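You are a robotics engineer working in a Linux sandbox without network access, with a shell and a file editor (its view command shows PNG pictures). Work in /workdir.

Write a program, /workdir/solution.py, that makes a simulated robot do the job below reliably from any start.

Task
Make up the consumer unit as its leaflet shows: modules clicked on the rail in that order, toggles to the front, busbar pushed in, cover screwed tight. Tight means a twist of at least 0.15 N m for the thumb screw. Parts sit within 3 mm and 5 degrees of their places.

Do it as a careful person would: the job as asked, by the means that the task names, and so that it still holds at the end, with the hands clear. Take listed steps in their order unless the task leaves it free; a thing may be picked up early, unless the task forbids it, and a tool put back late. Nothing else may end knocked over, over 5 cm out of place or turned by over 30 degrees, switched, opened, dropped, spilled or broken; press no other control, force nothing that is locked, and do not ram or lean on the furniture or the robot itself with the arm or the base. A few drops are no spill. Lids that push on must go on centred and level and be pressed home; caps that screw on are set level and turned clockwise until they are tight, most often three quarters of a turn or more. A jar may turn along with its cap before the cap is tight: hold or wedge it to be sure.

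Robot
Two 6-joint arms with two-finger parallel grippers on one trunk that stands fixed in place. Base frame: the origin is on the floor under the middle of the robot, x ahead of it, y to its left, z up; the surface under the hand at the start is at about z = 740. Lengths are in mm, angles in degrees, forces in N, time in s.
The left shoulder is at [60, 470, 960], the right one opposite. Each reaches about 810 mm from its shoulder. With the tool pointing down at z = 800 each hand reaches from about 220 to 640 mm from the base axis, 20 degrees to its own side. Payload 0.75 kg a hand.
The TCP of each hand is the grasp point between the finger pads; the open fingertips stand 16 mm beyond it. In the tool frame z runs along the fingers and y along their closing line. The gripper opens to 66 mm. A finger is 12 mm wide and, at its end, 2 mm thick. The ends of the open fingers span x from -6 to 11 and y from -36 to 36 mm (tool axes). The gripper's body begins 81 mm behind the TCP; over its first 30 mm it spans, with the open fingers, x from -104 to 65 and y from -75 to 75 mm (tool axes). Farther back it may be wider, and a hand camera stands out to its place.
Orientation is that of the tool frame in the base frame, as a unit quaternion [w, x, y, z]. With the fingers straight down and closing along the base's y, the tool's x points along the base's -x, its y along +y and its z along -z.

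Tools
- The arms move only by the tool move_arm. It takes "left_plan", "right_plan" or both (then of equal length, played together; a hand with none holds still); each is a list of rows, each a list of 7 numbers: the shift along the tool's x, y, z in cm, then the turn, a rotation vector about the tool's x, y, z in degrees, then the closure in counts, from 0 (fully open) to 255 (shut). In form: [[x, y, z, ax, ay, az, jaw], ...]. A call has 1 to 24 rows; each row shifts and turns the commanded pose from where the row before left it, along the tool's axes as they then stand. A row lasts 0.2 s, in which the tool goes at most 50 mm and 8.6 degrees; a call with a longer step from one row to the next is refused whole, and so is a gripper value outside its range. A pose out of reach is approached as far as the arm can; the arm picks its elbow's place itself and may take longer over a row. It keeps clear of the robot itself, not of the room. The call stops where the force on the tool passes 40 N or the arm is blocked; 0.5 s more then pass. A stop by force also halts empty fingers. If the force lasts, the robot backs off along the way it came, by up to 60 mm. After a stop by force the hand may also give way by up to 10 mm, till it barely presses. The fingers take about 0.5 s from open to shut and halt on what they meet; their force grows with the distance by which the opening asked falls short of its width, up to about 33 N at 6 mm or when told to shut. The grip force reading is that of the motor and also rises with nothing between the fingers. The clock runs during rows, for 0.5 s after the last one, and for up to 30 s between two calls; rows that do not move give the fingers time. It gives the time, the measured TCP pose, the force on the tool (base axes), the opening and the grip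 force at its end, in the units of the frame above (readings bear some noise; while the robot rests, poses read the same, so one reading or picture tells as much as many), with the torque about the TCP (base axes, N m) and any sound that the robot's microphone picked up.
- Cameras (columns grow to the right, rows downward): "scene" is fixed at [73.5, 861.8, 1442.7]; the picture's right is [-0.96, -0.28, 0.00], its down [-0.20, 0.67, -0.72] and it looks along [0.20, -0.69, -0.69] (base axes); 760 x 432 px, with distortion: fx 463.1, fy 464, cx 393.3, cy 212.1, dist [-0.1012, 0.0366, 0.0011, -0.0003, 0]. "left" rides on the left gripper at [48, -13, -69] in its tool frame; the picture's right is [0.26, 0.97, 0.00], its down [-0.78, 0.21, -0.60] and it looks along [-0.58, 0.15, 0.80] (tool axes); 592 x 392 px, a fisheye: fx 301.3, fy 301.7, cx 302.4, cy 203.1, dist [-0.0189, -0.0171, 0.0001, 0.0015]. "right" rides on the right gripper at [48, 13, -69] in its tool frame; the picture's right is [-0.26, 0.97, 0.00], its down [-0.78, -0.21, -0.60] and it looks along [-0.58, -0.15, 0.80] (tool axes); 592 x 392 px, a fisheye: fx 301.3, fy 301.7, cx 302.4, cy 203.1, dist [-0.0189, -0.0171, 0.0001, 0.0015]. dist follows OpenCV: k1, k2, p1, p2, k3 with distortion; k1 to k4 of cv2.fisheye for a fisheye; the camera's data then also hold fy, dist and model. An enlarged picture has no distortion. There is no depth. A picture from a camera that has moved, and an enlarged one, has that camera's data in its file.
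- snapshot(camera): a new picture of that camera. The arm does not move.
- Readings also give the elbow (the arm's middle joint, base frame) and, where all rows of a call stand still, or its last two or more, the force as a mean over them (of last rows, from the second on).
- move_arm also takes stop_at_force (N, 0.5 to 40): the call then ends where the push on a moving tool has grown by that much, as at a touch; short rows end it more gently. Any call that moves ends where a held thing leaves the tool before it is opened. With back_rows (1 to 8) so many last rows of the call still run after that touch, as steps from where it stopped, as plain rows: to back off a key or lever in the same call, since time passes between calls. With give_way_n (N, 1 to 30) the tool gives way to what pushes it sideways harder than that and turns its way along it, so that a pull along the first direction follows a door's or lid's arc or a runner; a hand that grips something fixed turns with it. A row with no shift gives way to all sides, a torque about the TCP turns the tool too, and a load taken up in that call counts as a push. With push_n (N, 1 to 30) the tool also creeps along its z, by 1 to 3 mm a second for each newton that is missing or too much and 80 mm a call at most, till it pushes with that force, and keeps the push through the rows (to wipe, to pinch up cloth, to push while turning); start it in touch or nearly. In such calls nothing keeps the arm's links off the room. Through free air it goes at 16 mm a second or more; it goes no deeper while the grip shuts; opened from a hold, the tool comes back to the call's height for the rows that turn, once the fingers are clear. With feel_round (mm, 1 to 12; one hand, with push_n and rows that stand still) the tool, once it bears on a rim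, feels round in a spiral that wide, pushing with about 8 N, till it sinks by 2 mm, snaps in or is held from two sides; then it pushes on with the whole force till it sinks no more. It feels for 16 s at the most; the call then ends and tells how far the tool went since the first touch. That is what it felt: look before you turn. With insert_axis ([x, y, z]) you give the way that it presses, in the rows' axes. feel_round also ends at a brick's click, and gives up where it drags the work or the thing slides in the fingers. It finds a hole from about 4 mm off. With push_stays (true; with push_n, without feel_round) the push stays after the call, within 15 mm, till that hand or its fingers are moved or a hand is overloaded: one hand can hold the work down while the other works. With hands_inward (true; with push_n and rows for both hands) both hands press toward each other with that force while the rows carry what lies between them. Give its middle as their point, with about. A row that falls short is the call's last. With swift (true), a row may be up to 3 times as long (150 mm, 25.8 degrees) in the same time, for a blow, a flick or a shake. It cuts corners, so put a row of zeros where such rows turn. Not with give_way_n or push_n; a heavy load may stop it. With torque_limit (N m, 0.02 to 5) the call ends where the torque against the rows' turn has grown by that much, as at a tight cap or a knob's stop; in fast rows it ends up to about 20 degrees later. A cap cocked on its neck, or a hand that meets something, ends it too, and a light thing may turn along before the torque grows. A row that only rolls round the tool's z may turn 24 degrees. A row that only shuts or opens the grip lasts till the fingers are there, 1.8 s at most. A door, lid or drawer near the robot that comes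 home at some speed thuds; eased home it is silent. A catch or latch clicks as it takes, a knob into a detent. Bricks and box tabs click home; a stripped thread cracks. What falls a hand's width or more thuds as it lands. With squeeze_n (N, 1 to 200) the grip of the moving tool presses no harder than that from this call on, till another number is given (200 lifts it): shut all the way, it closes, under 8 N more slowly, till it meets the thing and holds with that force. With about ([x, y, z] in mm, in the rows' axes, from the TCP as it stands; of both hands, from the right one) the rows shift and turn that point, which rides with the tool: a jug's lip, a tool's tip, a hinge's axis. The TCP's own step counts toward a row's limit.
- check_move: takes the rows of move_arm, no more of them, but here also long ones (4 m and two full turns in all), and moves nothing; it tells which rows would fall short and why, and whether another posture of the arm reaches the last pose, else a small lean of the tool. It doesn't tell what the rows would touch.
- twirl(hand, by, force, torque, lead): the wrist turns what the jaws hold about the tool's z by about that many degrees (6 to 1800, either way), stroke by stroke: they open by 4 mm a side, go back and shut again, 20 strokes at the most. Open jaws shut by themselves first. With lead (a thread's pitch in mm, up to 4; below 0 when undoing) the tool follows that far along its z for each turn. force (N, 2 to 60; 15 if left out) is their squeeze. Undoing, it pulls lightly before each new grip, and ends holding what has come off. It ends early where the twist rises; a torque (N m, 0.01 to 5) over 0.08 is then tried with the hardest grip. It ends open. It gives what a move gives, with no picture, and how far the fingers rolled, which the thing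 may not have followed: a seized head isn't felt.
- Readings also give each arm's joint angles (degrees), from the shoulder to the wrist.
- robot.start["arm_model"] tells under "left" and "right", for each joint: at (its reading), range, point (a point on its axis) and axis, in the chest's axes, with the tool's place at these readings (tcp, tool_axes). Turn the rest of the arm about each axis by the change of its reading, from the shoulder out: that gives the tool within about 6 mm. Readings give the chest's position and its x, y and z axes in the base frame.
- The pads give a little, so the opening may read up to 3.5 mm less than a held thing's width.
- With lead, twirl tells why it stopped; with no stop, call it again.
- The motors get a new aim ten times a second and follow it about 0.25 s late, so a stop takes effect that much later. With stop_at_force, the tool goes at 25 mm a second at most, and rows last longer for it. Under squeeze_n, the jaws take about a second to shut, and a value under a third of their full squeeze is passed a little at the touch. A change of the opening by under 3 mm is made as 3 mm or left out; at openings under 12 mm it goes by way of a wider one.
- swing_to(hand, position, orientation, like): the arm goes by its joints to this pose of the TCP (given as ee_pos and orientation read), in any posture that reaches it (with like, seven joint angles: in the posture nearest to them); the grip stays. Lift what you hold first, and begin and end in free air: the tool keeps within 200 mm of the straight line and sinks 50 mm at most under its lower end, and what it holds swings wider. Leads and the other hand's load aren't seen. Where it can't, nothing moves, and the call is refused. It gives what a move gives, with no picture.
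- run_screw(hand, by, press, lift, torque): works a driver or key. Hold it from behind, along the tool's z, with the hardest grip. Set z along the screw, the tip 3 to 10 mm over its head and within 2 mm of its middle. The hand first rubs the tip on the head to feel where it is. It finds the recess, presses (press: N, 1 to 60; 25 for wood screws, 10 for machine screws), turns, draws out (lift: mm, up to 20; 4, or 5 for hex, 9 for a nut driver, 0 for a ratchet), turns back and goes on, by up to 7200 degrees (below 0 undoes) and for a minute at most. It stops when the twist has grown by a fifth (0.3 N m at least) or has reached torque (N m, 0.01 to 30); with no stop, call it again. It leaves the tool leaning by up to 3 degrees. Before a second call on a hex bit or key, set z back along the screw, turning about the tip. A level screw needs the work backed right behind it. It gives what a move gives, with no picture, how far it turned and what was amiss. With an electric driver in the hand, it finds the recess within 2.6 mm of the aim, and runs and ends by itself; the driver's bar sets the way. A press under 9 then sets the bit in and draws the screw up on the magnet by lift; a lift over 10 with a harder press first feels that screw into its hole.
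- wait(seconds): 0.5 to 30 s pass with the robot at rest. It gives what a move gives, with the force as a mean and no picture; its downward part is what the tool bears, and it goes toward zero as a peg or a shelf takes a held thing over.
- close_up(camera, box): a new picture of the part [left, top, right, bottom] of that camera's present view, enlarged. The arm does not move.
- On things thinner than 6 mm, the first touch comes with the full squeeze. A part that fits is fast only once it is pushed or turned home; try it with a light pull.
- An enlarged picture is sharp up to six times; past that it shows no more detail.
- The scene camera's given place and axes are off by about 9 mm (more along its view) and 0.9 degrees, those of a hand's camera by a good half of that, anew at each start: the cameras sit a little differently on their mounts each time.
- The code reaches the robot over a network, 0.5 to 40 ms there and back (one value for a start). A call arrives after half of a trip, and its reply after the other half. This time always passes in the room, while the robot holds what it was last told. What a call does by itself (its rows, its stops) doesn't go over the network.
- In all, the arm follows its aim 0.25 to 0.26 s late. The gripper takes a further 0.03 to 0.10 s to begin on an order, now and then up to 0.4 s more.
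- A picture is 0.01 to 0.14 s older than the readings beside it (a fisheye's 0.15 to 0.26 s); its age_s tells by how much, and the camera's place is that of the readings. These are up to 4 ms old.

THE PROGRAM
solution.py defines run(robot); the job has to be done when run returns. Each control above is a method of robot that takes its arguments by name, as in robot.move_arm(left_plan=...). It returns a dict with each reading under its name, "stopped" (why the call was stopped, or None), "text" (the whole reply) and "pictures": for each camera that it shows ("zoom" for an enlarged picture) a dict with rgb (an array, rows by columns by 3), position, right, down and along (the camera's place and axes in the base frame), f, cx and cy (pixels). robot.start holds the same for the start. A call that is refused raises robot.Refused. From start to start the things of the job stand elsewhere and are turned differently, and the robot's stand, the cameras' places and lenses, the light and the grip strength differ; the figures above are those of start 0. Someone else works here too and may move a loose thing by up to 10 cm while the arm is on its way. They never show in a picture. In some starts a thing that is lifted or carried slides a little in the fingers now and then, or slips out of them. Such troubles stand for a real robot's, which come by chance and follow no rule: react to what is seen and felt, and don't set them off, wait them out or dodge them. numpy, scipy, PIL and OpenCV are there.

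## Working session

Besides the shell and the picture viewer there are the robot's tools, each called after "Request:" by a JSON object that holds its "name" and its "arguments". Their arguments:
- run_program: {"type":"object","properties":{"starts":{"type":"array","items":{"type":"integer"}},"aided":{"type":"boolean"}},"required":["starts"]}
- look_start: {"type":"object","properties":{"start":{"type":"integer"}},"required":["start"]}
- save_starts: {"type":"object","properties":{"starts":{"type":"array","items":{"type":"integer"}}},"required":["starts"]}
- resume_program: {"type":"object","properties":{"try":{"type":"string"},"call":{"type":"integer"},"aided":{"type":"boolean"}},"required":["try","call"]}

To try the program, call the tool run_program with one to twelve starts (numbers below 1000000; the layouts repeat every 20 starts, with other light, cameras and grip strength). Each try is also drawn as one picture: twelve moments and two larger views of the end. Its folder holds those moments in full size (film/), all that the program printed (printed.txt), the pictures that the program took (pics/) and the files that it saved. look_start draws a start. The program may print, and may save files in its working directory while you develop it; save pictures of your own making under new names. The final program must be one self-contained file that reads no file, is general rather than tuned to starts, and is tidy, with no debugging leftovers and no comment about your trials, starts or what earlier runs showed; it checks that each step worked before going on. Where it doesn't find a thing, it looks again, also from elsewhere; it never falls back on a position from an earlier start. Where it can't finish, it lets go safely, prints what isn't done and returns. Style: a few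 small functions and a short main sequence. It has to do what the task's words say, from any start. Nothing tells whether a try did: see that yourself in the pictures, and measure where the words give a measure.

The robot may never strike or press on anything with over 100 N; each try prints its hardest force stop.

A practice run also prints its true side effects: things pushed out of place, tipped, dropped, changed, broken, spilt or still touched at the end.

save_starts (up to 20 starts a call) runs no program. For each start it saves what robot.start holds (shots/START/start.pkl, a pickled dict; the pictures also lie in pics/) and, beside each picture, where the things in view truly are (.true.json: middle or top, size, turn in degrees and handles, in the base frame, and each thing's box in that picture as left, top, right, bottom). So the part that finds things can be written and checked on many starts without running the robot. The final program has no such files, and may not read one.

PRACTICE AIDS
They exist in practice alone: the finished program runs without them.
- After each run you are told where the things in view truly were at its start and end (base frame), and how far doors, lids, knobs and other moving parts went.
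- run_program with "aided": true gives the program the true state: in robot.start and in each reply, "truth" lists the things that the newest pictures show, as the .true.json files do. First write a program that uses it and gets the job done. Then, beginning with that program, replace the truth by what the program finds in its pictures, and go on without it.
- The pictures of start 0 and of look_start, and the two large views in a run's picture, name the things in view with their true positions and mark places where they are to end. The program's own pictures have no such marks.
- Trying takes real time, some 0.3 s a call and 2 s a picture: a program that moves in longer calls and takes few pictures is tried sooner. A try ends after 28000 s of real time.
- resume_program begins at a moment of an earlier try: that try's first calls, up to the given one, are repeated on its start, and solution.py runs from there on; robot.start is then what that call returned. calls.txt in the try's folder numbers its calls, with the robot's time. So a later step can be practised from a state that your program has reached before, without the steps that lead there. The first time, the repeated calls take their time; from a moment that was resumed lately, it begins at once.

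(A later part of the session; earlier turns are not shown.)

```bash
cd /workdir/src; cat geo.py vis.py parts.py
```

```text
from collections import defaultdict, namedtuple
from functools import lru_cache
from itertools import islice, product

import cv2
import numpy as np
from numpy.linalg import norm
from scipy.optimize import least_squares
from scipy.spatial.transform import Rotation


# ---------------------------------------------------------------- rigid motions

def turn(x=0.0, y=0.0, z=0.0):
    """The 4x4 pose of a rotation vector in degrees."""
    T = np.eye(4)
    T[:3, :3] = cv2.Rodrigues(np.radians([x, y, z]).astype(float))[0]
    return T


def shift(x=0.0, y=0.0, z=0.0):
    T = np.eye(4)
    T[:3, 3] = x, y, z
    return T


def inv(T):
    out = np.eye(4)
    out[:3, :3] = T[:3, :3].T
    out[:3, 3] = -T[:3, :3].T @ T[:3, 3]
    return out


def apply(T, points):
    """The points as moved by a pose, or by each of a stack of poses."""
    moved = np.asarray(points, float) @ np.swapaxes(T[..., :3, :3], -1, -2)
    return moved + (T[:3, 3] if T.ndim == 2 else T[..., None, :3, 3])


def rotvec(T):
    return np.degrees(Rotation.from_matrix(T[:3, :3]).as_rotvec())


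def gap(A, B):
    """Shift (mm) and turn (degrees) that lead from pose A to pose B, in the outer axes."""
    return np.r_[B[:3, 3] - A[:3, 3], rotvec(B @ inv(A))]


def nudge(T, step):
    """The pose that lies at the given gap from T."""
    out = turn(*step[3:]) @ T
    out[:3, 3] = T[:3, 3] + step[:3]
    return out


def yaw_of(T):
    return np.degrees(np.arctan2(T[1, 0], T[0, 0]))


def box_corners(low, high):
    return np.array(list(product(*zip(low, high))), float)


def unit_vector(v):
    return v / np.linalg.norm(v, axis=-1, keepdims=True)


def swing(a, b):
    """The shortest turn that takes one unit vector to another."""
    axis = np.cross(a, b)
    return turn(*np.degrees(axis / (norm(axis) + 1e-12) * np.arctan2(norm(axis), np.dot(a, b))))


def down(place, yaw, tilt=0.0, roll=0.0):
    """The tool pointing down, its camera looking toward yaw; tilt swings the fingers that way."""
    return shift(*place) @ turn(z=yaw) @ turn(y=180 - tilt) @ turn(x=roll)
from geo import *


# ---------------------------------------------------------------- pictures and edge fits

class View:
    """An enlarged picture, its camera's pose, and the (shape, pose) pairs that may hide things."""

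    def __init__(self, pic, pose, blockers=()):
        self.rgb = np.asarray(pic['rgb'])
        self.img = cv2.GaussianBlur(np.log(self.rgb.astype(np.float32) + 25), (0, 0), 0.8)
        self.f, self.centre = pic['f'], np.array([pic['cx'], pic['cy']])
        self.pose, self.blockers = pose, list(blockers)

    def project(self, P):
        P = (P - self.pose[:3, 3]) @ self.pose[:3, :3]
        return P[..., :2] / np.maximum(P[..., 2:], 1e-3) * self.f + self.centre

    def inside(self, uv):
        return ((uv > 3) & (uv < np.array(self.rgb.shape[1::-1]) - 4)).all(-1)

    def sample(self, uv):
        return cv2.remap(self.img, uv.astype(np.float32), None, cv2.INTER_LINEAR, borderMode=cv2.BORDER_REPLICATE)

    def shows(self, P, others=()):
        """Which of the points are in the picture and not hidden."""
        ok = self.inside(self.project(P))
        for shape, T in [*self.blockers, *others]:
            back = inv(T)
            ok[ok] = ~shape.hides(apply(back, P[ok]), apply(back, self.pose[:3, 3]), 0.6)
        return ok


class Shape:
    """Edge samples and solid boxes of a thing. Loops run anticlockwise as seen; their tone tells
    whether the inside is darker (-1), brighter (+1), either (0), or by which colour it differs.
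    Samples on a round face carry its normal and count only where they lie on the outline."""

    def __init__(self):
        self.P, self.D, self.N, self.tone = np.zeros((4, 0, 3))
        self.boxes = np.zeros((0, 2, 3))

    def add(self, P, D, tone, normal=0.0):
        self.P = np.r_[self.P, P]
        self.D = np.r_[self.D, np.broadcast_to(D, P.shape)]
        self.N = np.r_[self.N, np.broadcast_to(normal, P.shape)]
        self.tone = np.r_[self.tone, np.broadcast_to(tone if np.ndim(tone) else np.array([0.5, 0.5, 1]) * tone, P.shape)]

    def path(self, points, tone=0, step=2.5, normal=0.0):
        points = np.array(points, float)
            n = max(1, int(norm(b - a) / step))
            self.add(a + np.outer((np.arange(n) + 1) / (n + 1), b - a), unit_vector(b - a), tone, normal)

    def rect(self, x0, x1, y0, y1, z, tone=0, step=2.5):
        self.path([(x0, y0, z), (x1, y0, z), (x1, y1, z), (x0, y1, z), (x0, y0, z)], tone, step)

    def ring(self, x, y, z, r, tone=0, n=12):
        a = np.arange(n) * 2 * np.pi / n
        self.add(np.c_[x + r * np.cos(a), y + r * np.sin(a), z + 0 * a], np.c_[-np.sin(a), np.cos(a), 0 * a], tone)

    def solid(self, x0, x1, y0, y1, z0, z1):
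        self.boxes = np.r_[self.boxes, [np.sort([[x0, y0, z0], [x1, y1, z1]], axis=0)]]

    def block(self, x0, x1, y0, y1, z0, z1, tone=0, step=2.5):
        """A solid box with its top and upright edges."""
        self.solid(x0, x1, y0, y1, z0, z1)
        self.rect(*sorted([x0, x1]), *sorted([y0, y1]), z1, tone, step)
        for x in x0, x1:
            for y in y0, y1:
                self.path([(x, y, z0), (x, y, z1)], 0, step)

    def cylinder(self, r, z0, z1, step=1.5):
        for a in np.radians(np.arange(0, 360, 15)):
            x, y = r * np.cos(a), r * np.sin(a)
            self.path([(x, y, z0), (x, y, z1)], 0, step, np.array([x, y, 0]) / r)
            if x > 0.01 and y > 0.01:
                self.solid(-0.95 * x, 0.95 * x, -0.95 * y, 0.95 * y, z0, z1)

    def join(self, other, offset):
        """Takes in another shape that has been fixed to this one at an offset."""
        self.add(other.P + offset, other.D, other.tone, other.N)
        self.boxes = np.r_[self.boxes, other.boxes + offset]
        buried = ((self.P[:, None] > self.boxes[:, 0] + 0.2) & (self.P[:, None] < self.boxes[:, 1] - 0.2)).all(2).any(1)
        self.P, self.D, self.N, self.tone = (a[~buried] for a in (self.P, self.D, self.N, self.tone))

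    def hides(self, P, eye, grow):
        """Which points lie behind one of the boxes, as seen from the eye."""
        ray = (eye - P)[:, None] + 1e-9
        a, b = (self.boxes[:, 0] - grow - P[:, None]) / ray, (self.boxes[:, 1] + grow - P[:, None]) / ray
        near, far = np.minimum(a, b).max(2), np.maximum(a, b).min(2)
        return ((near < far) & (far > 0) & (near < 1)).any(1)

    def seen_from(self, eye):
        """Which samples face the eye."""
        on_outline = np.abs((self.N * unit_vector(eye - self.P)).sum(1)) < 0.14
        return on_outline & ~self.hides(self.P, eye, -0.15)


def edge_marks(view, shape, T, others, reach):
    """For each visible sample: its place on the shape, the edge's normal in the picture, and the
    places along that normal and the strengths of the three best edges within reach pixels."""
    ok = shape.seen_from(apply(inv(T), view.pose[:3, 3]))
    ok[ok] = view.shows(apply(T, shape.P[ok]), others)
    uv = view.project(apply(T, shape.P))
    along = view.project(apply(T, shape.P + 0.5 * shape.D)) - uv
    length = norm(along, axis=1)
    ok &= length > 0.25 * np.median(length)
    if not ok.any():
        return np.zeros((0, 3)), np.zeros((0, 2)), np.zeros((0, 3)), np.zeros((0, 3))
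    uv, along, tone = uv[ok], along[ok] / length[ok, None], shape.tone[ok, None]
    normal = np.c_[along[:, 1], -along[:, 0]]
    steps = np.arange(-reach - 2, reach + 3)
    line = uv[:, None] + steps[:, None] * normal[:, None]
    profile = sum(view.sample(line + s * along[:, None]) for s in (-2, 0, 2)) / 3
    slope = profile[:, 2:] - profile[:, :-2]
    size = norm(slope, axis=2)
    left, mid, right = size[:, :-2], size[:, 1:-1], size[:, 2:]
    strength = ((mid >= left) & (mid > right)) * mid ** 2 / (mid ** 2 + 0.06 ** 2) * (0.7 + np.minimum(mid, 0.3))
    strength = strength * np.where((slope[:, 1:-1] * tone).sum(2) < 0, 1 - np.abs(tone).max(2), 1)
    place = steps[2:-2] + 0.5 * (left - right) / np.minimum(left - 2 * mid + right, -1e-6)
    best = np.argsort(-strength / (1 + (steps[2:-2] / (2 * reach)) ** 2), axis=1)[:, :3]
    place = np.take_along_axis(place, best, 1) + (uv * normal).sum(1, keepdims=True)
    return shape.P[ok], normal, place, np.take_along_axis(strength, best, 1)


def edge_rows(view, T, marks, sigma):
    """Soft matches of samples to their edges: miss in pixels, weight, and pixels per gap of T."""
    P, normal, place, strength = marks
    P = apply(T, P)
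    now = (view.project(P) * normal).sum(1)
    miss = place - now[:, None]
    w = strength * np.exp(-0.5 * np.minimum((miss / sigma) ** 2, 60))
    total = w.sum(1)
    slope = np.stack([(view.project(P + 0.05 * e) * normal).sum(1) - now for e in np.eye(3)], 1) / 0.05
    return np.c_[(w * miss).sum(1) / (total + 1e-12), total / (total + 0.25),
                 slope, np.radians(np.cross(P - T[:3, 3], slope))]


def leeway(T, spread, frame=None):
    """The gaps of T that go with a spread in mm and degrees along and about a frame's axes, as columns."""
    frame = shift(*T[:3, 3]) if frame is None else frame
    A = np.kron(np.eye(2), frame[:3, :3])
    A[:3, 3:] = np.radians(np.cross(frame[:3, :3].T, T[:3, 3] - frame[:3, 3])).T
    return A * spread


def fit(sights, T, loose, reaches=(10, 5, 3), others=(), anchor=None):
    """Refines a pose T on the edges in (view, shape) pairs. It is drawn toward the anchor, the
    less the more leeway it has. Gives the pose and the share of edges found."""
    anchor = T if anchor is None else anchor
    stiff = np.linalg.inv(loose @ loose.T)

    def rows(sigma):
        return np.vstack([edge_rows(view, T, m, sigma) for (view, _), m in zip(sights, marks)])

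    for reach in reaches:
        marks = [edge_marks(view, shape, T, others, reach) for view, shape in sights]
        if sum(len(m[0]) for m in marks) < 15:
            return T, 0.0
        for sigma in np.geomspace(0.6 * reach, max(0.7, 0.2 * reach), 4):
            r = rows(sigma)
            weighed = r[:, 2:].T * r[:, 1] / (1.5 * sigma) ** 2 * min(1, 400 / reach / len(r))
            T = nudge(T, np.linalg.solve(weighed @ r[:, 2:] + stiff, weighed @ r[:, 0] + stiff @ gap(T, anchor)))
    return T, rows(0.9)[:, 1].mean() / 0.8 - 0.004 * gap(T, anchor) @ stiff @ gap(T, anchor)


def best_fit(sights, T, spread, frame=None, tries=12, others=()):
    """The best of several fits that start round T; a clearly good one ends the search."""
    loose, best = leeway(T, spread, frame), (T, 0.0)
    for i, step in enumerate(np.random.default_rng(0).normal(size=(tries, 6)) @ loose.T):
        best = max(best, fit(sights, nudge(T, 0.8 * step * (i > 0)), loose, (20, 10, 5, 3), others, T), key=lambda r: r[1])
        if best[1] > 0.88:
            break
    return best
from vis import *


# ---------------------------------------------------------------- the kit's parts
# Each has its origin under its middle, x along the rail to the right, y to the back, z up.

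RAIL_Y, RAIL_TOP, WALL_TOP, RIB_TOP, POST_TOP = 15.0, 20.0, 21.8, 30.0, 60.0
POST_X, POST_Y = 85.0, -72.0
FOOT, SHOULDER, NOSE_TOP, NOSE = 5.5, 43.6, 63.3, 22.4
PITCH, SEAT_Z, TABLE, BOARD_HEIGHT = 18.0, 14.0, 740.0, 9.0
COVER_TOP, HANDLE_X, HANDLE_Y, HANDLE_TOP = 41.3, 117.2, 3.0, 57.4


def unit_shape():
    s = Shape()
    s.rect(-125, 125, -95, 95, WALL_TOP, 0.7, 5)
    s.rect(-121.3, 121.3, -91.3, 91.3, WALL_TOP, -0.7, 5)
    s.solid(-125, 125, -95, 95, 0, 4)
    s.solid(-105, 105, RAIL_Y - 17.3, RAIL_Y + 17.3, RAIL_TOP - 2, RAIL_TOP)
    for a in -1, 1:
        s.solid(a * 125, a * 121.3, -95, 95, 0, WALL_TOP)
        s.solid(-125, 125, a * 95, a * 91.3, 0, WALL_TOP)
        s.solid(a * POST_X - 5, a * POST_X + 5, POST_Y - 5, POST_Y + 5, 0, POST_TOP)
        s.ring(a * POST_X, POST_Y, POST_TOP, 6.9, 0.7)
        s.ring(a * POST_X, POST_Y, POST_TOP, 2.6, -1)
        s.block(a * 100.1, a * 103.9, RAIL_Y - 22.3, RAIL_Y + 22.3, RAIL_TOP, 32.9)
        s.path([(-100, RAIL_Y + a * 17.3, RAIL_TOP), (100, RAIL_Y + a * 17.3, RAIL_TOP)], 0, 4)
        s.solid(a * 15, a * 95, 71, 81, 0, 20)
    for x in range(-90, 91, 20):
        s.rect(x - 6, x + 6, RAIL_Y - 2.5, RAIL_Y + 2.5, RAIL_TOP, -1, 2)
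    for x in -35, 50:
        s.block(x - 3.5, x + 3.5, -75.8, -27.4, 4, RIB_TOP, 0.5, 4)
    return s


@lru_cache
def module_shape(poles, plain=False):
    s, w = Shape(), poles * PITCH / 2 - 0.3
    s.block(-w, w, -41, 41, FOOT, SHOULDER)
    s.block(-w, w, -NOSE, NOSE, SHOULDER, NOSE_TOP)
    for a in -1, 1:
        s.solid(-w, w, a * 18.2, a * 41, 0, FOOT)
        s.path([(-w, a * 41, 0), (w, a * 41, 0)])
        for x in -w, w:
            s.path([(x, a * 41, FOOT), (x, a * 41, 0), (x, a * 18.2, 0), (x, a * 18.2, FOOT), (x, 0, FOOT)])
    if not plain:
        for x, y in product(PITCH * (np.arange(poles) - (poles - 1) / 2), (-32.2, 32.2)):
            s.ring(x, y, SHOULDER + 0.1, 4.1, -1)
        s.rect(1 - w, w - 1, -20.4, 8.4, NOSE_TOP, -1, 2)
        s.block(2.4 - w, w - 2.4, -15.2, -7.6, NOSE_TOP, 72, 0, 2)
    return s


def busbar_shape():
    s = Shape()
    s.block(-64.6, 64.6, -6.6, 6.6, 0, 14, 0, 2)
    s.rect(-64.6, 64.6, -6.6, 6.6, 0, 0, 4)
    for x in PITCH * np.arange(-3, 4):
        s.path([(x + 2, 7, 7.3), (x + 2, 16.7, 7.3), (x - 2, 16.7, 7.3), (x - 2, 7, 7.3)], (1, -1, 0), 1.2)
    return s


def cover_shape():
    s = Shape()
    s.rect(-125, 125, -95, 95, COVER_TOP, 0.5, 5)
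    s.rect(-125, 125, -95, 95, 0, 0, 8)
    s.rect(-100.7, 100.7, -9.2, 39.1, COVER_TOP, 0, 5)
    s.rect(-54.7, 54.7, -66.7, -53.3, COVER_TOP, -1, 3)
    s.solid(-125, 125, -95, -9.2, 0, COVER_TOP)
    s.solid(-125, 125, 39.1, 95, 0, COVER_TOP)
    for a in -1, 1:
        s.solid(a * 100.7, a * 125, -95, 95, 0, COVER_TOP)
        s.ring(a * POST_X, POST_Y, COVER_TOP, 3.75, -1)
        s.block(a * (HANDLE_X - 5), a * (HANDLE_X + 5), HANDLE_Y - 21, HANDLE_Y + 21, COVER_TOP, HANDLE_TOP, -0.5)
    return s


@lru_cache
def screw_shape():
    s = Shape()
    for r, z0, z1 in (2, 0, 12), (6.5, 12, 16), (11.45, 16, 27):
        s.cylinder(r, z0, z1)
    for r, z in (6.5, 12), (11.35, 16), (11.35, 26.9), (10.4, 28):
        s.ring(0, 0, z, r, 0, int(3 * r))
    return s


def finger_shape(width):
    """Both fingers in the tool's frame."""
    s = Shape()
    for a in -1, 1:
        def at(x, y, z):
            return x, a * (width / 2 + y), z
        s.path([at(16.2, 4.7, -30), at(7.35, 0, 16.4)], 0, 2.3)
        s.path([at(7.35, 0, 16.4), at(-2.35, -0.15, 16.1)], 0, 0.9)
        s.path([at(-2.35, -0.15, 16.1), at(-18.85, 4.33, -30)], 0, 2.3)
        s.path([at(7.35, 1.5, 16.4), at(16.5, 21.9, -30)], 0, 2.3)
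        s.path([at(1.1, 1.7, -1.5), at(6.6, 4.7, -30)], 0, 2.8)
    return s


def finger_blocker(width):
    s = Shape()
    for a in -1, 1:
        for up in range(6, 79, 6):
            s.solid(-3 - 0.36 * up, 8 + 0.2 * up, a * width / 2, a * (width / 2 + 2 + 0.45 * up), 16.5 - up, 22.5 - up)
    return s


def hand_points(width):
    """Points on the hull of the fingers, camera, gripper body and wrist, in the tool's frame."""
    up = np.array([0, 5, 12, 25, 40, 60])
    fingers = [np.c_[x, a * (width / 2 + y), 16.4 - up]
               for a in (-1, 1) for x in (-2.5 - 0.36 * up, 7.5 + 0.2 * up) for y in (0 * up, 2 + 0.45 * up)]
    body = list(product(np.linspace(-104, 65, 7), np.linspace(-75, 75, 6), [-81]))
    return np.vstack([*fingers, body, box_corners((30, -30, -55), (65, 30, -80)),
                      box_corners((-104, -75, -111), (65, 75, -130)), box_corners((-50, -50, -180), (50, 50, -240))])


def board_shape():
    """The kit's board, with its top at z = 0, its two racks and its block for the screws."""
    s = Shape()
    s.rect(-420, 420, -150, 150, 0, 0, 8)
    s.solid(-420, 420, -150, 150, -BOARD_HEIGHT, 0)
    s.solid(163, 412, 40, 110, 0, 14)
    s.solid(163, 367, -95, -25, 0, 14)
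    s.block(60, 143, 100, 130, 0, 14)
    return s


Grasp = namedtuple('Grasp', 'pose span opening cost final')


def grasps(tip, along, lean, span, opening, cost=0.0, final=False):
    """The two grasps, one for each side of the camera, that have the fingertips at tip and the
    fingers' flats along a bearing, with the hand leaning that way."""
    return [Grasp(shift(*tip) @ turn(z=along) @ turn(y=lean) @ down((0, 0, 0), yaw) @ shift(-2.5, 0, -16.4),
                  span, opening, cost, final) for yaw in (180, 0)]


class Thing:
    """A part with the ways to grip it, its last known pose, and the poses in which it is found: its
    rests on the board and, besides these, its stands. Its twins are the motions that change nothing."""

    def __init__(self, name, shape, grasps=(), rests=(np.eye(4),), stands=(), twins=(np.eye(4),)):
        self.name, self.shape, self.grasps, self.pose, self.lost = name, shape, grasps, None, True
        self.rests, self.stands, self.twins = rests, stands, np.array(twins)
        self.corners = box_corners(shape.P.min(0), shape.P.max(0))
        self.middle = self.corners.mean(0)


def module(name):
    poles = 2 if name in ('red', 'black') else 1
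    w, ways = poles * PITCH / 2 - 0.3, []
    ways += grasps((3.5, 0, 49), 0, 0, 2 * NOSE, 62, 0, True)[:1] + grasps((0, 0, 48), 0, 0, 2 * NOSE, 62)[1:]
    for lean, z, cost in (22, 49, 1), (42, 50.5, 1.5), (55, 51, 2), (68, 52, 2), (90, 57.5, 5), (112, 59.5, 8):
        for side in -1, 1:
            x = side * (max(w - 12, -2) if lean > 80 else -2)
            ways += grasps((x, 0, z), 0, side * lean, 2 * NOSE, 62, cost)
    for lean in 0, -22, 22, -45, 45:
        ways += grasps((0, 0, 40), 90, lean, 2 * w, 2 * w + 15, 3 + abs(lean) / 20)
    rests = [np.eye(4), shift(z=w) @ turn(y=90), shift(z=w) @ turn(y=-90)]
    return Thing(name, module_shape(poles, name == 'blank'), ways, rests)


def busbar():
    ways = [g for lean, x, opening in product((0, -20, 20, -38, 38), (-9, 9), (42, 25))
            for g in grasps((x, 0, 6), 0, lean, 13.5, opening, abs(lean) / 5 + 3 * (opening < 40), abs(lean) < 30)]
    return Thing('busbar', busbar_shape(), ways)


def cover():
    ways = [grasps((side * HANDLE_X, HANDLE_Y, COVER_TOP + 2.5), side * 90, 0, 10, 30, 0, True) for side in (-1, 1)]
    return Thing('cover', cover_shape(), sum(ways, []))


def screw():
    ways = [g for lean, x, z in [(0, 0, 18), (15, -1, 18), (30, -1.5, 18.5), (45, -2, 19.5), (60, -3, 20.5), (90, -4, 22),
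                                 (120, -3, 23.5), (135, -2, 24.5), (150, -1.5, 25), (180, 0, 25)]
            for g in grasps((x, 0, z), 0, lean, 22.6, 36, min(lean, 90) / 15, lean < 65)]
    ways += [g._replace(pose=turn(z=90) @ shift(z=22) @ turn(x=90) @ g.pose) for g in grasps((0, 0, 7), 0, 0, 13.5, 26, 9)]
    rests = [shift(z=11.5) @ turn(y=-90), shift(z=28) @ turn(y=180)]
    return Thing('screw', screw_shape(), ways, rests, [shift(z=2)], [turn(z=a) for a in range(0, 360, 15)])
```

```bash
cd /workdir/src; cat arm.py calib.py
```

```text
from parts import *


# ---------------------------------------------------------------- the arms

class Trouble(Exception):
    """A step that did not work."""


class Chain:
    """The six turning joints of an arm, from the robot's arm model."""
    JOINTS = [0, 1, 3, 4, 5, 6]
    LOW, HIGH = np.array([[-120, -60, 22, -120, 8, -171], [120, 66, 170, 120, 122, 171]])
    CRANK = 11.24           # degrees by which the upper arm is cranked at the elbow

    def __init__(self, start, hand):
        model = start['arm_model'][hand]
        chest = shift(*start['chest position'])
        chest[:3, :3] = np.transpose(start['chest axes'])
        self.home = np.array(model['at'])[self.JOINTS]
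        self.points = apply(chest, np.array(model['point'])[self.JOINTS])
        self.axes = unit_vector(np.array(model['axis'])[self.JOINTS] @ chest[:3, :3].T)
        tool = shift(*model['tcp'])
        tool[:3, :3] = Rotation.from_matrix(np.transpose(model['tool_axes'])).as_matrix()
        self.tool = chest @ tool

    def forward(self, q):
        """The tool's pose, and its gap per degree of each joint."""
        T, points, axes = np.eye(4), [], []
        for point, axis, angle in zip(self.points, self.axes, q - self.home):
            points.append(apply(T, point))
            axes.append(T[:3, :3] @ axis)
            step = turn(*(axis * angle))
            step[:3, 3] = point - step[:3, :3] @ point
            T = T @ step
        T = T @ self.tool
        return T, np.c_[np.radians(np.cross(axes, T[:3, 3] - np.array(points))), axes].T

    def solve(self, T, q):
        """Joint angles near q that put the tool at T, or None."""
        q, scale = np.array(q, float), np.array([1, 1, 1, 3, 3, 3])
        for _ in range(25):
            at, J = self.forward(q)
            miss, J = gap(at, T) * scale, J * scale[:, None]
            if norm(miss) < 0.01:
                return q
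            step = np.linalg.solve(J.T @ J + 1e-3 * np.eye(6), J.T @ miss)
            q += step * min(1, 35 / np.abs(step).max())
        return None

    def postures(self, T):
        """The elbow-up joint angles for a stack of tool poses; NaN where there are none in range."""
        shoulder, elbow, wrist = self.points[[1, 2, 4]]
        upper, fore = norm(elbow - shoulder), norm(wrist - elbow)
        w = T[..., :3, 3] - norm(self.tool[:3, 3] - wrist) * T[..., :3, 2] - shoulder
        bearing = np.arctan2(w[..., 1], w[..., 0])
        bend = np.arccos(np.clip(((w ** 2).sum(-1) - upper ** 2 - fore ** 2) / (2 * upper * fore), -1, 1))
        lean = np.arccos(w[..., 2] / norm(w, axis=-1)) - np.arctan2(fore * np.sin(bend), upper + fore * np.cos(bend))
        M = Rotation.from_euler('yz', np.c_[np.ravel(lean + bend), np.ravel(bearing)]).inv().as_matrix()
        M = M.reshape(*bend.shape, 3, 3) @ T[..., :3, :3]
        hand = self.axes[0, 2]
        q = np.degrees(np.stack([hand * bearing, lean, bend, hand * np.arctan2(M[..., 1, 2], M[..., 0, 2]),
                                 np.arccos(M[..., 2, 2].clip(-1, 1)), hand * np.arctan2(M[..., 2, 1], -M[..., 2, 0])], -1))
        q += [0, -self.CRANK, self.CRANK, 0, 0, 0]
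        return np.where(((q > self.LOW) & (q < self.HIGH)).all(-1, keepdims=True), q, np.nan)


class Arm:
    """One arm with its hand and camera. Poses are true ones, as far as calibration tells."""
    PLAY = np.array([0.05, 0.08, 0.1, 0.05, 0.06, 0.05])      # degrees by which a link trails its motor
    STIFFNESS = np.array([2.5, 3.2, 8.8, 1.0, 2.4, 0.2])      # N m per degree

    def __init__(self, robot, hand):
        self.robot, self.hand = robot, hand
        self.chain = Chain(robot.start, hand)
        self.q, self.lead, self.side = self.chain.home.copy(), np.zeros(6), np.zeros(6)
        self.offset, self.flange = np.zeros(6), np.eye(4)
        self.read_mount = inv(self.chain.tool) @ camera_pose(robot.start['pictures'][hand])
        self.mount = self.read_mount
        self.jaw, self.reply, self.sounds = 0, robot.start, ''
        self.load, self.grasp = None, None       # the thing held, and its pose in the tool's frame
        self.opening = 66                        # wide enough to let go of it

    def reading(self, name):
        return self.reply[f'{self.hand}_{name}']

    @property
    def width(self):
        return self.reading('grip_width')

    @property
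    def pose(self):
        return self.pose_at(self.q - self.PLAY * self.side)

    def pose_at(self, q):
        return self.chain.forward(q + self.offset)[0] @ self.flange

    def postures(self, T):
        return self.chain.postures(T @ inv(self.flange)) - self.offset

    def joints_for(self, T, near=None):
        q = self.postures(T) if near is None else near
        q = None if np.isnan(q[0]) else self.chain.solve(T @ inv(self.flange), q + self.offset)
        return None if q is None else q - self.offset

    def call(self, tool, **arguments):
        """Runs one of the robot's tools and notes where the joints have got to."""
        self.reply = getattr(self.robot, tool)(**arguments)
        self.sounds += self.reply.get('heard') or ''
        T, (w, *v) = shift(*self.reading('ee_pos')), self.reading('orientation')
        T[:3, :3] = Rotation.from_quat([*v, w]).as_matrix()
        before, self.q = self.q, self.chain.solve(T, np.array(self.reading('joint angles'))[Chain.JOINTS])
        self.side = np.clip(self.side + (self.q - before) / self.PLAY, -1, 1)
        self.lead = self.lead - (self.q - before)

    def command(self, joints, **options):
        """Commands a run of joint angles as rows of move_arm."""
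        rows, at = [], self.chain.forward(self.q + self.lead)[0]
        for q in joints:
            goal = self.chain.forward(q)[0]
            step = gap(at, goal)
            for left in range(int(max(norm(step[:3]) / 48, norm(step[3:]) / 8.3)) + 1, 0, -1):
                then = nudge(at, gap(at, goal) / left)
                rows.append([*map(float, (inv(at) @ then)[:3, 3] / 10), *map(float, rotvec(inv(at) @ then)), self.jaw])
                at = then
        self.lead = joints[-1] - self.q
        for first in range(0, len(rows), 24):
            self.call('move_arm', **{self.hand + '_plan': rows[first:first + 24]}, **options)
            if self.reply['stopped']:
                self.lead = np.zeros(6)
                raise Trouble(f'the {self.hand} arm was stopped: {self.reply["stopped"]}')

    def band(self, q):
        """The least and the most by which a command can lead a joint that friction still holds."""
        reach = norm(self.chain.forward(q)[0][:2, 3] - self.chain.points[0, :2])
        friction = np.array([0.06, 0.25 + 0.0017 * reach, 0.22, 0.06, 0.06, 0.06])
        sag = np.array([0, 0.6 - 0.003 * reach, 0, 0, 0, 0])
        return sag - friction, sag + friction

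    def strain(self, q, force):
        """The degrees by which each command has to lead for the tool to press with the force."""
        return np.asarray(force) @ self.chain.forward(q)[1][:3] / np.radians(1000) / self.STIFFNESS

    def bearing_lead(self, force):
        (low, high), strain = self.band(self.q), self.strain(self.q, force)
        return strain + low + (high - low) * np.clip(0.5 + 5 * strain, 0, 1)

    def press(self, force=(0, 0, 0)):
        """Bears on what the tool touches from where it stands; with no force, lets up."""
        self.command([self.q + self.bearing_lead(force)] * 2)

    def follow(self, joints, rest=1, **options):
        """Takes the links through a run of joint angles, leading each joint by its friction."""
        at, aim, way, commands, before = self.q - self.PLAY * self.side, self.q + self.lead, np.zeros(6), [], self.q
        for q in list(joints) + [joints[-1]] * rest:
            low, high = self.band(q) + q + np.outer([-1, 1], self.PLAY)
            step = np.sign(q - at) * (np.abs(q - at) > 0.04)
            aim = np.select([step > 0, step < 0], [high, low], np.clip(aim, low, high))
            at, way = np.where(step, q, at), np.where(step, step, way)
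            commands.append(aim)
        self.command(commands, **options)
        if not options: print(self.hand, self.load.name if self.load else '-', *np.r_[before, joints[max(0, len(joints) - 5)], joints[-1], commands[-1], self.q, self.side].round(3), file=open('kin.log', 'a'))  # dev
        low, high = self.band(self.q)
        moved = (way != 0) & (np.abs(self.q - before) > 0.04)
        self.lead = np.clip(self.lead + 0.55 * moved * (np.where(way > 0, high, low) - self.lead), low, high)

    def bear(self, *poses, force=1, rest=5):
        """Creeps down till the tool bears on something with that force, sliding through the poses
        meanwhile. With a force below 0, creeps up and pulls. Gives the height gained."""
        axis, before = -np.sign(force) * self.chain.forward(self.q)[0][2, :3], self.pose[2, 3]
        joints = self.route(poses, 1.2, 0) or [self.q - self.PLAY * self.side]
        self.follow(joints, rest, push_n=abs(force), insert_axis=axis.tolist())
        self.lead = self.bearing_lead((0, 0, -force))
        return self.pose[2, 3] - before

    def raised(self, T, floor):
        """T, lifted if need be so that the hand and its load are above the floor."""
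        points = hand_points(66) if self.load is None else np.r_[hand_points(66), apply(self.grasp, self.load.corners)]
        return shift(z=max(0, floor - apply(T, points)[:, 2].min())) @ T

    def route(self, poses, step, floor):
        """Joint angles along straight lines through the poses, eased at both ends of each. All
        but the first and the last line keep above the floor."""
        q, at, joints = self.q, self.pose, []
        for i, T in enumerate(poses):
            if i < len(poses) - 1 and norm(gap(at, T)) < 0.5:
                continue
            goal = self.joints_for(T)
            if goal is None:
                raise Trouble(f'a place is out of the {self.hand} arm\'s reach')
            start, turns = q, np.abs(goal - q).max() * (norm(gap(at, T)[3:]) > 8)
            n = int(max(norm(T[:3, 3] - at[:3, 3]) / step, turns / 6.5)) + 1
            n += min(n - 1, 2)
            pace = np.cumsum(np.minimum(np.minimum(np.arange(1, n + 1), np.arange(n, 0, -1)), 3.0))
            for share in pace / pace[-1]:
                then = nudge(at, gap(at, T) * share)
                if turns:
                    then[:3, :3] = self.pose_at(start + (goal - start) * share)[:3, :3]
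                q = self.joints_for(self.raised(then, floor) if 0 < i < len(poses) - 1 else then, q)
                if q is None:
                    raise Trouble(f'the way is out of the {self.hand} arm\'s reach')
                joints.append(q)
            at = T
        return joints

    def go(self, *poses, step=35, floor=0, **options):
        self.follow(self.route(poses, step, floor), **options)

    def travel(self, T, floor):
        """Goes up, across above the floor, and down to T."""
        self.go(self.raised(self.pose, floor), self.raised(T, floor), T, floor=floor)

    def settle(self, T, within=0.6, tries=4):
        """Corrects the pose till the tool is that near to T."""
        for _ in range(tries):
            if norm(gap(self.pose, T) * [1, 1, 0.5, 1, 1, 0.7]) < within:
                break
            self.go(T)

    def grip(self, width, at_once=True):
        """Sets the opening, now or with the next move; 0 shuts the fingers on what is between them."""
        self.jaw = int(np.interp(width, [0, 21.9, 42.9, 65.9], [255, 170, 90, 0]))
        if at_once:
            self.command([self.q + self.lead])

    def roll(self, degrees, **options):
        """Turns the last joint alone, clockwise as seen along the fingers. Gives the twist at the end."""
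        n = int(abs(degrees) / 24) + 1
        rows = [[0, 0, 0, 0, 0, float(degrees) / n, self.jaw]] * n + [[0, 0, 0, 0, 0, 0, self.jaw]] * 2
        self.lead[5] += degrees * (self.chain.axes[5] @ self.chain.tool[:3, 2])
        self.call('move_arm', **{self.hand + '_plan': rows}, **options)
        if self.reply['stopped']:
            self.lead = np.zeros(6)
        return -self.pose[:3, 2] @ self.reading('ft_torque')

    def picture(self, box):
        reply = self.robot.close_up(camera=self.hand, box=box)
        self.sounds += reply.get('heard') or ''
        pic = reply['pictures']['zoom']
        self.q = self.chain.solve(camera_pose(pic) @ inv(self.read_mount), self.q)
        return View(pic, self.pose @ self.mount, [(finger_blocker(self.width), self.pose)])

    def look(self, points, margin=15):
        """A picture of the part of the camera's view that holds the points."""
        P = apply(inv(self.pose @ self.mount), points)
        r = np.hypot(P[:, :1], P[:, 1:2]) + 1e-6
        uv = np.clip(P[:, :2] / r * np.arctan2(r, P[:, 2:]) * 300 + [302, 203], [70, 0], [530, 392])
        low, high = uv.min(0) - margin, uv.max(0) + margin
        half = np.maximum(high - low, 0.8 * (high - low).max().clip(220)) / 2
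        middle = np.clip((low + high) / 2, half, [592, 392] - half)
        return self.picture([int(v) for v in np.clip([*(middle - half), *(middle + half)], 0, [592, 392] * 2)])


def camera_pose(pic):
    T = shift(*pic['position'])
    T[:3, :3] = Rotation.from_matrix(np.c_[pic['right'], pic['down'], pic['along']]).as_matrix()
    return T
from arm import *


# ---------------------------------------------------------------- calibration

def measure_fingers(arm):
    """Finds where the camera truly sits on the hand, from the fingers' edges."""
    sights = []
    for width in 25, 66:
        arm.grip(width)
        view = arm.picture([150, 90, 450, 390])
        view.pose, view.blockers = arm.read_mount, []
        sights.append((view, finger_shape(arm.width)))
    spread = 7, 5, 8, 0.4, 0.4, 0.4
    T, score = fit(sights, best_fit(sights[:1], np.eye(4), spread, tries=200)[0], np.diag(spread), anchor=np.eye(4))
    arm.mount = inv(T) @ arm.read_mount
    return score


def outlooks(arm, target, height, rng):
    """Random tool poses, with their joint angles, that see the target from about that height, clear of the fingers."""
    ray = arm.mount[:3, :3] @ unit_vector(np.array([0, -0.33, 1]))
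    for far in np.linspace(0, 1, 1500):
        eye = target + rng.uniform(-1, 1, 3) * [110 + 100 * far, 90 + 600 * far, 35 + 50 * far] + [0, 0, height + 50 * far]
        T = down((0, 0, 0), rng.uniform(-110, 110))
        T = swing(T[:3, :3] @ ray, unit_vector(target - eye)) @ T
        T[:3, 3] = eye - apply(T, arm.mount[:3, 3])
        near = norm(T[:3, 3] - 200 * T[:3, 2] - arm.chain.points[1]) < 575
        q = arm.postures(T) if near and T[2, 2] < 0.6 * far - 0.8 and 240 < T[0, 3] < 480 else np.zeros(6)
        if q[2] > 35 and q[4] > 25 and abs(q[3]) < 70 and abs(q[5]) < 110:
            yield T, q


def varied_outlooks(arm, target, rng):
    """Five outlooks with postures as unlike as can be, in an order of short ways."""
    found = list(islice(outlooks(arm, target, 290, rng), 30))
    chosen = found[:1]
    while len(chosen) < min(5, len(found)):
        chosen.append(max(found, key=lambda a: min(norm((a[1] - b[1]) * [1, 1, 1, 1, 1, 0.6]) for b in chosen)))
    return [T for T, q in sorted(chosen, key=lambda a: a[1][5] * np.sign(-arm.q[5]))]


def overview(arm, target, rng):
    """Goes to a handy outlook and takes a wide picture of the target; gives a list that is empty where there is none."""
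    found = list(islice(outlooks(arm, target, 360, rng), 12))
    if found:
        arm.go(min(found, key=lambda a: norm(a[1] - arm.q) + 0.5 * norm((a[0] @ arm.mount)[:2, 3] - target[:2]))[0])
    return [arm.picture([130, 0, 470, 260]) for _ in found[:1]]


def solve_offsets(arm, seen, T, known):
    """Sets the joint offsets so that the sightings (joints, pose in the tool) agree on one level
    pose near T, which may shift unless it is known. Gives that pose and the worst miss."""
    spread = np.r_[1.5, 1, 1, 2.5, 2.5, 4, [0.7] * 3, [0.25] * 3, np.array([50, 50, 8, 10]) * (0.01 if known else 1)]

    def misses(x):
        arm.offset, arm.flange = x[:6], nudge(np.eye(4), x[6:12])
        level = nudge(T, np.r_[x[12:15], 0, 0, x[15]])
        return level, np.array([gap(level, arm.pose_at(q) @ S) for q, S in seen]) / [0.7, 0.7, 0.7, 0.2, 0.2, 0.2]

    x = least_squares(lambda x: np.r_[misses(x)[1].ravel(), x / spread], np.zeros(16)).x
    level, miss = misses(x)
    return level, np.abs(miss).max()
```

```bash
cd /workdir/src; cat detect.py plan.py
```

```text
from calib import *


# ---------------------------------------------------------------- finding things

class EdgeMaps:
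    """The edges of several views, laid on level planes over a patch of the bench and sorted by bearing."""
    BINS, RIM = 12, 90

    def __init__(self, views, low, high, cell):
        self.low, self.cell, self.planes = np.array(low, float), cell, {}
        self.size = np.int32((high - self.low) / cell) + 1
        self.views = [(view, *self.outline(view)) for view in views]

    @staticmethod
    def outline(view):
        """The view's mask of what the hand leaves free, and rays to its edges and a step along them."""
        def rays(uv):
            return np.c_[(uv - view.centre) / view.f, np.ones(len(uv))] @ view.pose[:3, :3].T

        h, w = view.img.shape[:2]
        grid = np.stack(np.meshgrid(np.arange(4, w, 8), np.arange(4, h, 8)), -1)
        free = view.shows(view.pose[:3, 3] + 200 * rays(grid.reshape(-1, 2))).reshape(grid.shape[:2])
        free = cv2.resize(cv2.erode(np.float32(free), np.ones((3, 3))), (w, h))
        slope = np.stack([cv2.Sobel(view.img, cv2.CV_32F, 1 - k, k) / 4 for k in (0, 1)], -1)
        slope = np.take_along_axis(slope, norm(slope, axis=3).argmax(2)[..., None, None], 2)[:, :, 0]
        v, u = np.nonzero(cv2.Canny(np.int16(1000 * slope[..., 0]), np.int16(1000 * slope[..., 1]), 35, 50, L2gradient=True) * (free > 0.5))
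        size, along = norm(slope[v, u], axis=1), unit_vector(slope[v, u])[:, ::-1] * [1, -1]
        order = np.argsort(size)
        return free, rays(np.c_[u, v])[order], rays(np.c_[u, v] + along)[order], (size ** 2 / (size ** 2 + 0.08 ** 2))[order]

    def plane(self, z):
        """By bearing and cell, from 0 to 4: how well the views agree on an edge at this height."""
        if z not in self.planes:
            w, h = self.size + 2 * self.RIM
            origin = self.low - self.RIM * self.cell
            total, cover = np.zeros((self.BINS, h, w), np.float32), np.zeros((h, w), np.float32)
            for view, free, at, ahead, strength in self.views:
                eye = view.pose[:3, 3]
                a, b = ((eye + r * ((z - eye[2]) / r[:, 2:].clip(None, -0.2)) - [*origin, 0]) / self.cell for r in (at, ahead))
                ok = ((a[:, :2] > 0) & (a[:, :2] < [w - 1, h - 1])).all(1) & (at[:, 2] < -0.2)
                bearing = np.arctan2(*(b - a)[ok, 1::-1].T) / np.pi * self.BINS
                marks = np.zeros_like(total)
                for k in np.floor(bearing), np.ceil(bearing):
                    marks[np.int32(k) % self.BINS, np.int32(a[ok, 1] + 0.5), np.int32(a[ok, 0] + 0.5)] = strength[ok]
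                total += [cv2.dilate(m, np.ones((3, 3))) for m in marks]
                K = np.array([[view.f, 0, view.centre[0]], [0, view.f, view.centre[1]], [0, 0, 1]])
                H = K @ view.pose[:3, :3].T @ np.c_[np.eye(3, 2) * self.cell, [*origin, z] - eye]
                cover += cv2.warpPerspective(free, H, (int(w), int(h)), flags=cv2.WARP_INVERSE_MAP)
            total /= cover.clip(1)
            self.planes[z] = np.uint8((total - 0.6 * cv2.blur(total.mean(0), (5, 5))).clip(0, 0.8) * 5 + 0.5)
        return self.planes[z]

    def sweep(self, thing, level):
        """The poses of the thing on a level, best first by the edges that they meet."""
        (w, h), shape = self.size, thing.shape
        best, which, poses = np.zeros((h, w), np.float32), np.zeros((h, w), int), []
        for rest in *thing.rests, *thing.stands:
            rest = shift(*-apply(rest, thing.middle)[:2], level) @ rest
            P, D = apply(rest, shape.P), shape.D @ rest[:3, :3].T
            seen = np.flatnonzero(shape.seen_from(apply(inv(rest), [0, 0, level + 350])) & (np.abs(D[:, 2]) < 0.5))
            seen = seen[np.linspace(0, len(seen) - 1, 60).astype(int)]
            planes = [self.plane(z) for z in 2 * self.cell * np.round(P[seen, 2] / (2 * self.cell))]
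            for yaw in np.linspace(0, 360, 2 * int(1.6 * norm(P[seen, :2], axis=1).max() / self.cell + 6), endpoint=False):
                cells = np.int32(apply(turn(z=yaw), P[seen])[:, :2] / self.cell + self.RIM + 0.5)
                bins = np.int32(np.round((np.degrees(np.arctan2(D[seen, 1], D[seen, 0])) + yaw) / 180 * self.BINS)) % self.BINS
                total = np.zeros((h, w), np.uint8)
                for plane, k, (i, j) in zip(planes, bins, cells):
                    total += plane[k, j:j + h, i:i + w]
                better = total > best
                best[better], which[better] = total[better], len(poses)
                poses.append(turn(z=yaw) @ rest)
        rank = best + cv2.GaussianBlur(best, (0, 0), 1) / 240
        j, i = np.nonzero(rank == cv2.dilate(rank, np.ones((7, 7))))
        order = np.argsort(-rank[j, i])[:400]
        return [shift(*(self.low + self.cell * np.array([i, j]))) @ poses[which[j, i]] for j, i in zip(j[order], i[order])]


def lookalikes(thing, T):
    """A pose and those that may be taken for it: turned half round and, for the busbar, off by a tooth."""
    about = shift(*apply(T, thing.middle))
    return [about @ turn(z=a) @ inv(about) @ T @ shift(x) for a in (0, 180) for x in (0, -PITCH, PITCH)[:3 if thing.name == 'busbar' else 1]]


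def spot(view, thing, near):
    """The best fit of a large thing within 250 mm of a point, in a view whose pose is only roughly known."""
    poses = EdgeMaps([view], near[:2] - 250, near[:2] + 250, 3.0).sweep(thing, near[2])[:3]
    return max((best_fit([(view, thing.shape)], T, (5, 5, 10, 3, 3, 2), tries=8) for pose in poses for T in lookalikes(thing, pose)),
               key=lambda r: r[1])


def confirm(views, thing, T, others):
    """Fits the thing near T in the views that show it. Gives its pose and its score."""
    hull = apply(T, thing.corners)
    views = sorted(views, key=lambda view: norm(view.pose[:2, 3] - T[:2, 3]) / 1000 - view.shows(hull).mean())[:3]
    sights = [(view, thing.shape) for view in views if view.shows(hull).mean() > 0.45]
    if not sights:
        return T, 0.0, None
    for _ in range(3):
        before, frame = T, shift(*apply(T, thing.middle))
        T, score = fit(sights, T, leeway(T, (3, 3, 2, 5, 5, 5), frame), (8, 5, 3), others)
        if score < 0.5 or norm(gap(before, T)[3:]) < 3:
            break
    fits = [fit([sight], T, leeway(T, (2, 2, 1, 0.5, 0.5, 1), frame), (4, 3), others) for sight in sights]
    fits = sorted(zip(fits, sights), key=lambda r: -r[0][1])
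    scores = [score for (_, score), _ in fits]
    names = [name for (G, _), (view, _) in fits for name in [name_of(view, thing, G, others)] if name and in_shade(view, thing, G, others)]
    return T, (scores[0] + sum(scores)) / (len(scores) + 1), names[0] if names else None


HUES = {'red': (2, -1, -1), 'yellow': (3, 2, -5), 'green': (-1, 2, -1), 'blue': (-1, 0, 1)}
SHADES = {'screw': (box_corners((-4, -4, 20), (4, 4, 24)), -2.0, -0.4),
          'busbar': ([(x, 0, 10) for x in range(-56, 57, 16)], -0.9, -0.15),
          'blank': ([(0, y, 62) for y in (-15, -5, 5, 15)] + [(0, y, 42) for y in (-34, 34)], -0.35, 1.0)}


def in_shade(view, thing, T, others):
    """Whether a colourless thing at T shows as the grey that it should be, against the picture's white."""
    if thing.name not in SHADES:
        return True
    points, darkest, brightest = SHADES[thing.name]
    P = apply(T, points)[view.shows(apply(T, points), others)]
    if 2 * len(P) < len(points):
        return False
    shade = np.median(view.sample(view.project(P)[None])[0], 0) - np.percentile(view.img[::8, ::8], 99, (0, 1))
    return darkest < shade.mean() < brightest and np.ptp(shade) < 0.27


def name_of(view, thing, T, others):
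    """What a thing of this shape at T is, if the view tells: modules go by their toggles' colours."""
    if thing.name not in (*HUES, 'black', 'blank'):
        return thing.name
    half, _, top = thing.corners[-1]
    xs = (half - 5) * unit_vector(apply(inv(T), view.pose[:3, 3]))[0] + np.array([-1.5, 0, 1.5])
    toggle = apply(T, list(product(xs, [-12.4, -11.4, -10.4, *[11.4, 12.4, 13.4] * (thing.name == 'blank')], [top - 4])))
    body = apply(T, list(product(xs, np.linspace(10, 21, 6), [NOSE_TOP - 2])))
    if not view.shows(np.r_[toggle, body], others).all():
        return None
    toggle, body = (view.sample(view.project(P)[None])[0] for P in (toggle, body))
    tint = toggle.mean(0) - np.percentile(body, 85, axis=0)
    name_of.tint = tint  # dev
    hues = unit_vector(np.array(list(HUES.values()))) @ tint
    if hues.max() > 0.13 - 0.1 * min(tint.mean(), 0):
        return list(HUES)[hues.argmax()]
    return 'black' if tint.mean() < -0.4 else 'blank'


def hole_votes(views, blank, near, others):
    """How many more views tell that the blank has its terminal's hole at its front than at its back."""
    votes = 0
    for view in views:
        T, score = fit([(view, blank.shape)], near, leeway(near, (3, 3, 1, 0.5, 0.5, 1)), (8, 5, 3), others)
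        slant = unit_vector(apply(inv(T), view.pose[:3, 3]))[1]
        P = apply(T, list(product((-7, -2, 2, 7), [np.sign(slant) * 41], (21, 23, 25))))
        if score > 0.8 and abs(slant) > 0.27 and view.shows(P, others).all():
            contrast = view.sample(view.project(P)[None]).reshape(4, -1).mean(1) @ [0.5, -0.5, -0.5, 0.5]
            votes += np.sign(slant) * (int(contrast < 0.01) - int(contrast > 0.07))
    return votes


def overlaps(thing, T, others):
    """Whether the thing at T would stand in the room of one of the others."""
    core = apply(T, thing.middle + np.r_[0.6 * (thing.corners - thing.middle), [[0, 0, 0]]])
    return any(((P > other.corners[0] - 1) & (P < other.corners[-1] + 1)).all(1).any()
               for other in others for P in [apply(inv(other.pose), core)])


def rested(thing, T, board):
    """The pose with the thing set on the board or the table, and set level if it nearly is."""
    def ground(P):
        return board.pose[2, 3] - BOARD_HEIGHT * (np.abs(apply(inv(board.pose), P)) > board.corners[-1] + 3)[..., :2].any(-1)

    middle = shift(*apply(T, thing.middle))
    for rest in *thing.rests, *thing.stands:
        up = (T @ inv(rest))[:3, 2]
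        if up[2] > np.cos(np.radians(20 if thing.name == 'screw' else 5)):
            T = middle @ swing(up, [0, 0, 1]) @ inv(middle) @ T
            return shift(z=ground(middle[:3, 3]) - (T @ inv(rest))[2, 3]) @ T
    P = apply(T, thing.shape.P)
    return shift(z=(ground(P) - P[:, 2]).max()) @ T
from detect import *


# ---------------------------------------------------------------- planning grasps and regrasps

CARRY, HOVER, REGRASP = 102, 90, 10         # heights over the board for loads and fingertips; the cost of a regrasp


class Relief:
    """The heights of all that stands on the bench, widened by a margin."""
    CELL, ORIGIN = 2.0, np.array([0, -800])

    def __init__(self, board, things):
        self.level = board.pose[2, 3]
        xy = np.stack(np.meshgrid(np.arange(450), np.arange(900)), -1) * self.CELL + self.ORIGIN
        behind = (xy - board.pose[:2, 3]) @ board.pose[:2, 1] - 185
        self.heights = np.float32(self.level - BOARD_HEIGHT + 1.4 * behind.clip(0))      # the table and the leaflet
        self.heights[xy[..., 0] < 172] = self.level + 90                                # the robot's stand
        for thing in board, *things:
            for low, high in thing.shape.boxes:
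                P, mask = apply(thing.pose, box_corners(low, high)), np.zeros(self.heights.shape, np.uint8)
                cv2.fillConvexPoly(mask, cv2.convexHull(np.int32(np.round((P[:, :2] - self.ORIGIN) / self.CELL))), 1)
                np.maximum(self.heights, P[:, 2].max(), out=self.heights, where=mask > 0)
        self.heights = cv2.dilate(self.heights, np.ones((3, 3)))
        self.wide = cv2.dilate(self.heights, np.ones((7, 7)))

    def under(self, P, wide=False):
        ij = np.int32((P[..., :2] - self.ORIGIN) / self.CELL + 0.5).clip(0, np.array(self.heights.shape[::-1]) - 1)
        return (self.wide if wide else self.heights)[ij[..., 1], ij[..., 0]]


def backed_off(T, floor):
    """Tool poses drawn back along the fingers till their tips are above the floor."""
    T, fall = T.copy(), np.maximum(-T[..., 2, 2], 0.6)
    T[..., :3, 3] -= T[..., :3, 2] * np.maximum((floor - T[..., 2, 3]) / fall + 16.4, 30)[..., None]
    return T


def grasp_costs(arm, thing, G, opening, poses, relief, fingers=True):
    """How awkward the grasp G is with the thing at each of the poses; infinite where it can't be made.
    Without fingers, only the rest of the hand has to keep clear."""
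    T, cost = poses @ G, np.full(len(poses), np.inf)
    which = np.flatnonzero(T[:, 2, 2] < -0.35)
    lifted = T[which]
    lifted[:, 2, 3] += relief.level + CARRY - apply(poses[which], thing.corners)[..., 2].min(1)
    q = np.array([arm.postures(P) for P in (T[which], lifted, backed_off(T[which], relief.level + HOVER))])
    q, which = q[:, np.isfinite(q).all((0, 2))], which[np.isfinite(q).all((0, 2))]
    points = hand_points(opening)[fingers | (hand_points(opening)[:, 2] < -30)]
    P, need = apply(T[which], points), np.interp(points[:, 2], [-81, 0], [10, 1.5])
    strain = np.maximum.reduce([36 - q[..., 2], 25 - q[..., 4], np.abs(q[..., 3]) - 70, np.abs(q[..., 5]) - 155, 0 * q[..., 0]])
    awkward = strain.max(0) / 5 + np.abs(q[0, :, 3::2]).sum(1) / 500 + 1.5 * (P[..., 2] - relief.under(P, wide=True) < need).any(1)
    awkward += 40 * (T[which, 2, 2] + 0.56).clip(0)
    cost[which] = np.where((P[..., 2] - relief.under(P) < need).any(1), np.inf, awkward)
    return cost


def free_places(thing, board, relief):
    """Poses in which the thing can be put down on the board or just beside it, and how cramped each is."""
    grid = np.array([board.pose @ shift(x, y) for x in range(-400, 521, 20) for y in range(-133, 140, 10)])
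    grid[:, 2, 3] = relief.under(grid[:, :3, 3])
    grid = grid[grid[:, 2, 3] < relief.level + 1]
    places, costs = [], []
    for i, rest in enumerate(thing.rests):
        low, high = apply(rest, thing.corners).min(0), apply(rest, thing.corners).max(0)
        middle, half = (low + high) / 2 * [1, 1, 0], (high - low) / 2 + 3
        foot = np.array(list(product(*(np.linspace(-h, h, int(h / 6) + 2) for h in half[:2]), [0])))
        for yaw in range(0, 360, 30):
            P = apply(grid @ turn(z=yaw), foot)
            flat = (np.abs(relief.under(P) - P[..., 2]) < 1).all(1)
            P = P[flat]
            places.append(grid[flat] @ turn(z=yaw) @ shift(*-middle) @ rest)
            costs.append(1.5 * (relief.under(P, wide=True) > P[..., 2] + 1).any(1) + 2 * (i > 0) + 2 * (P[:, 0, 2] < relief.level - 1))
    return np.concatenate(places), np.concatenate(costs)


def plan_grasp(arms, thing, goal, board, relief):
    """The best next grasp toward having the thing in the first arm's hand, fit to go to the goal; with no
    goal, toward having it elsewhere. Gives the arm, the grasp and, unless that is the last one, places to
    put it down with their costs. Gives None where there is no way."""
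    ways = list(product(arms, thing.grasps))

    def costs(poses):
        return np.array([grasp_costs(arm, thing, g.pose, g.opening, poses, relief) + g.cost for arm, g in ways])

    def last_cost(arm, g):
        if arm is not arms[0] or not g.final:
            return np.inf
        return 0 if goal is None else grasp_costs(arm, thing, g.pose, g.opening, goal @ thing.twins, relief, False).min()

    now, last = costs(thing.pose @ thing.twins), np.array([last_cost(*way) for way in ways])
    here, onward = now.min(1), np.full(len(ways), np.inf)
    direct = onward if goal is None else last
    if REGRASP < (here + direct).min() and here.min() < np.inf:
        places, cramp = free_places(thing, board, relief)
        there = costs(places)
        for _ in range(3):
            worth = (there + np.minimum(last, onward)[:, None]).min(0) + cramp + REGRASP
            onward = (there + worth).min(1, initial=np.inf)
    total = here + np.minimum(direct, onward)
    best = total.argmin()
    if np.isinf(total[best]):
        return None
    thing.pose = thing.pose @ thing.twins[now[best].argmin()]
    return *ways[best], None if direct[best] <= onward[best] else (places, worth)
```

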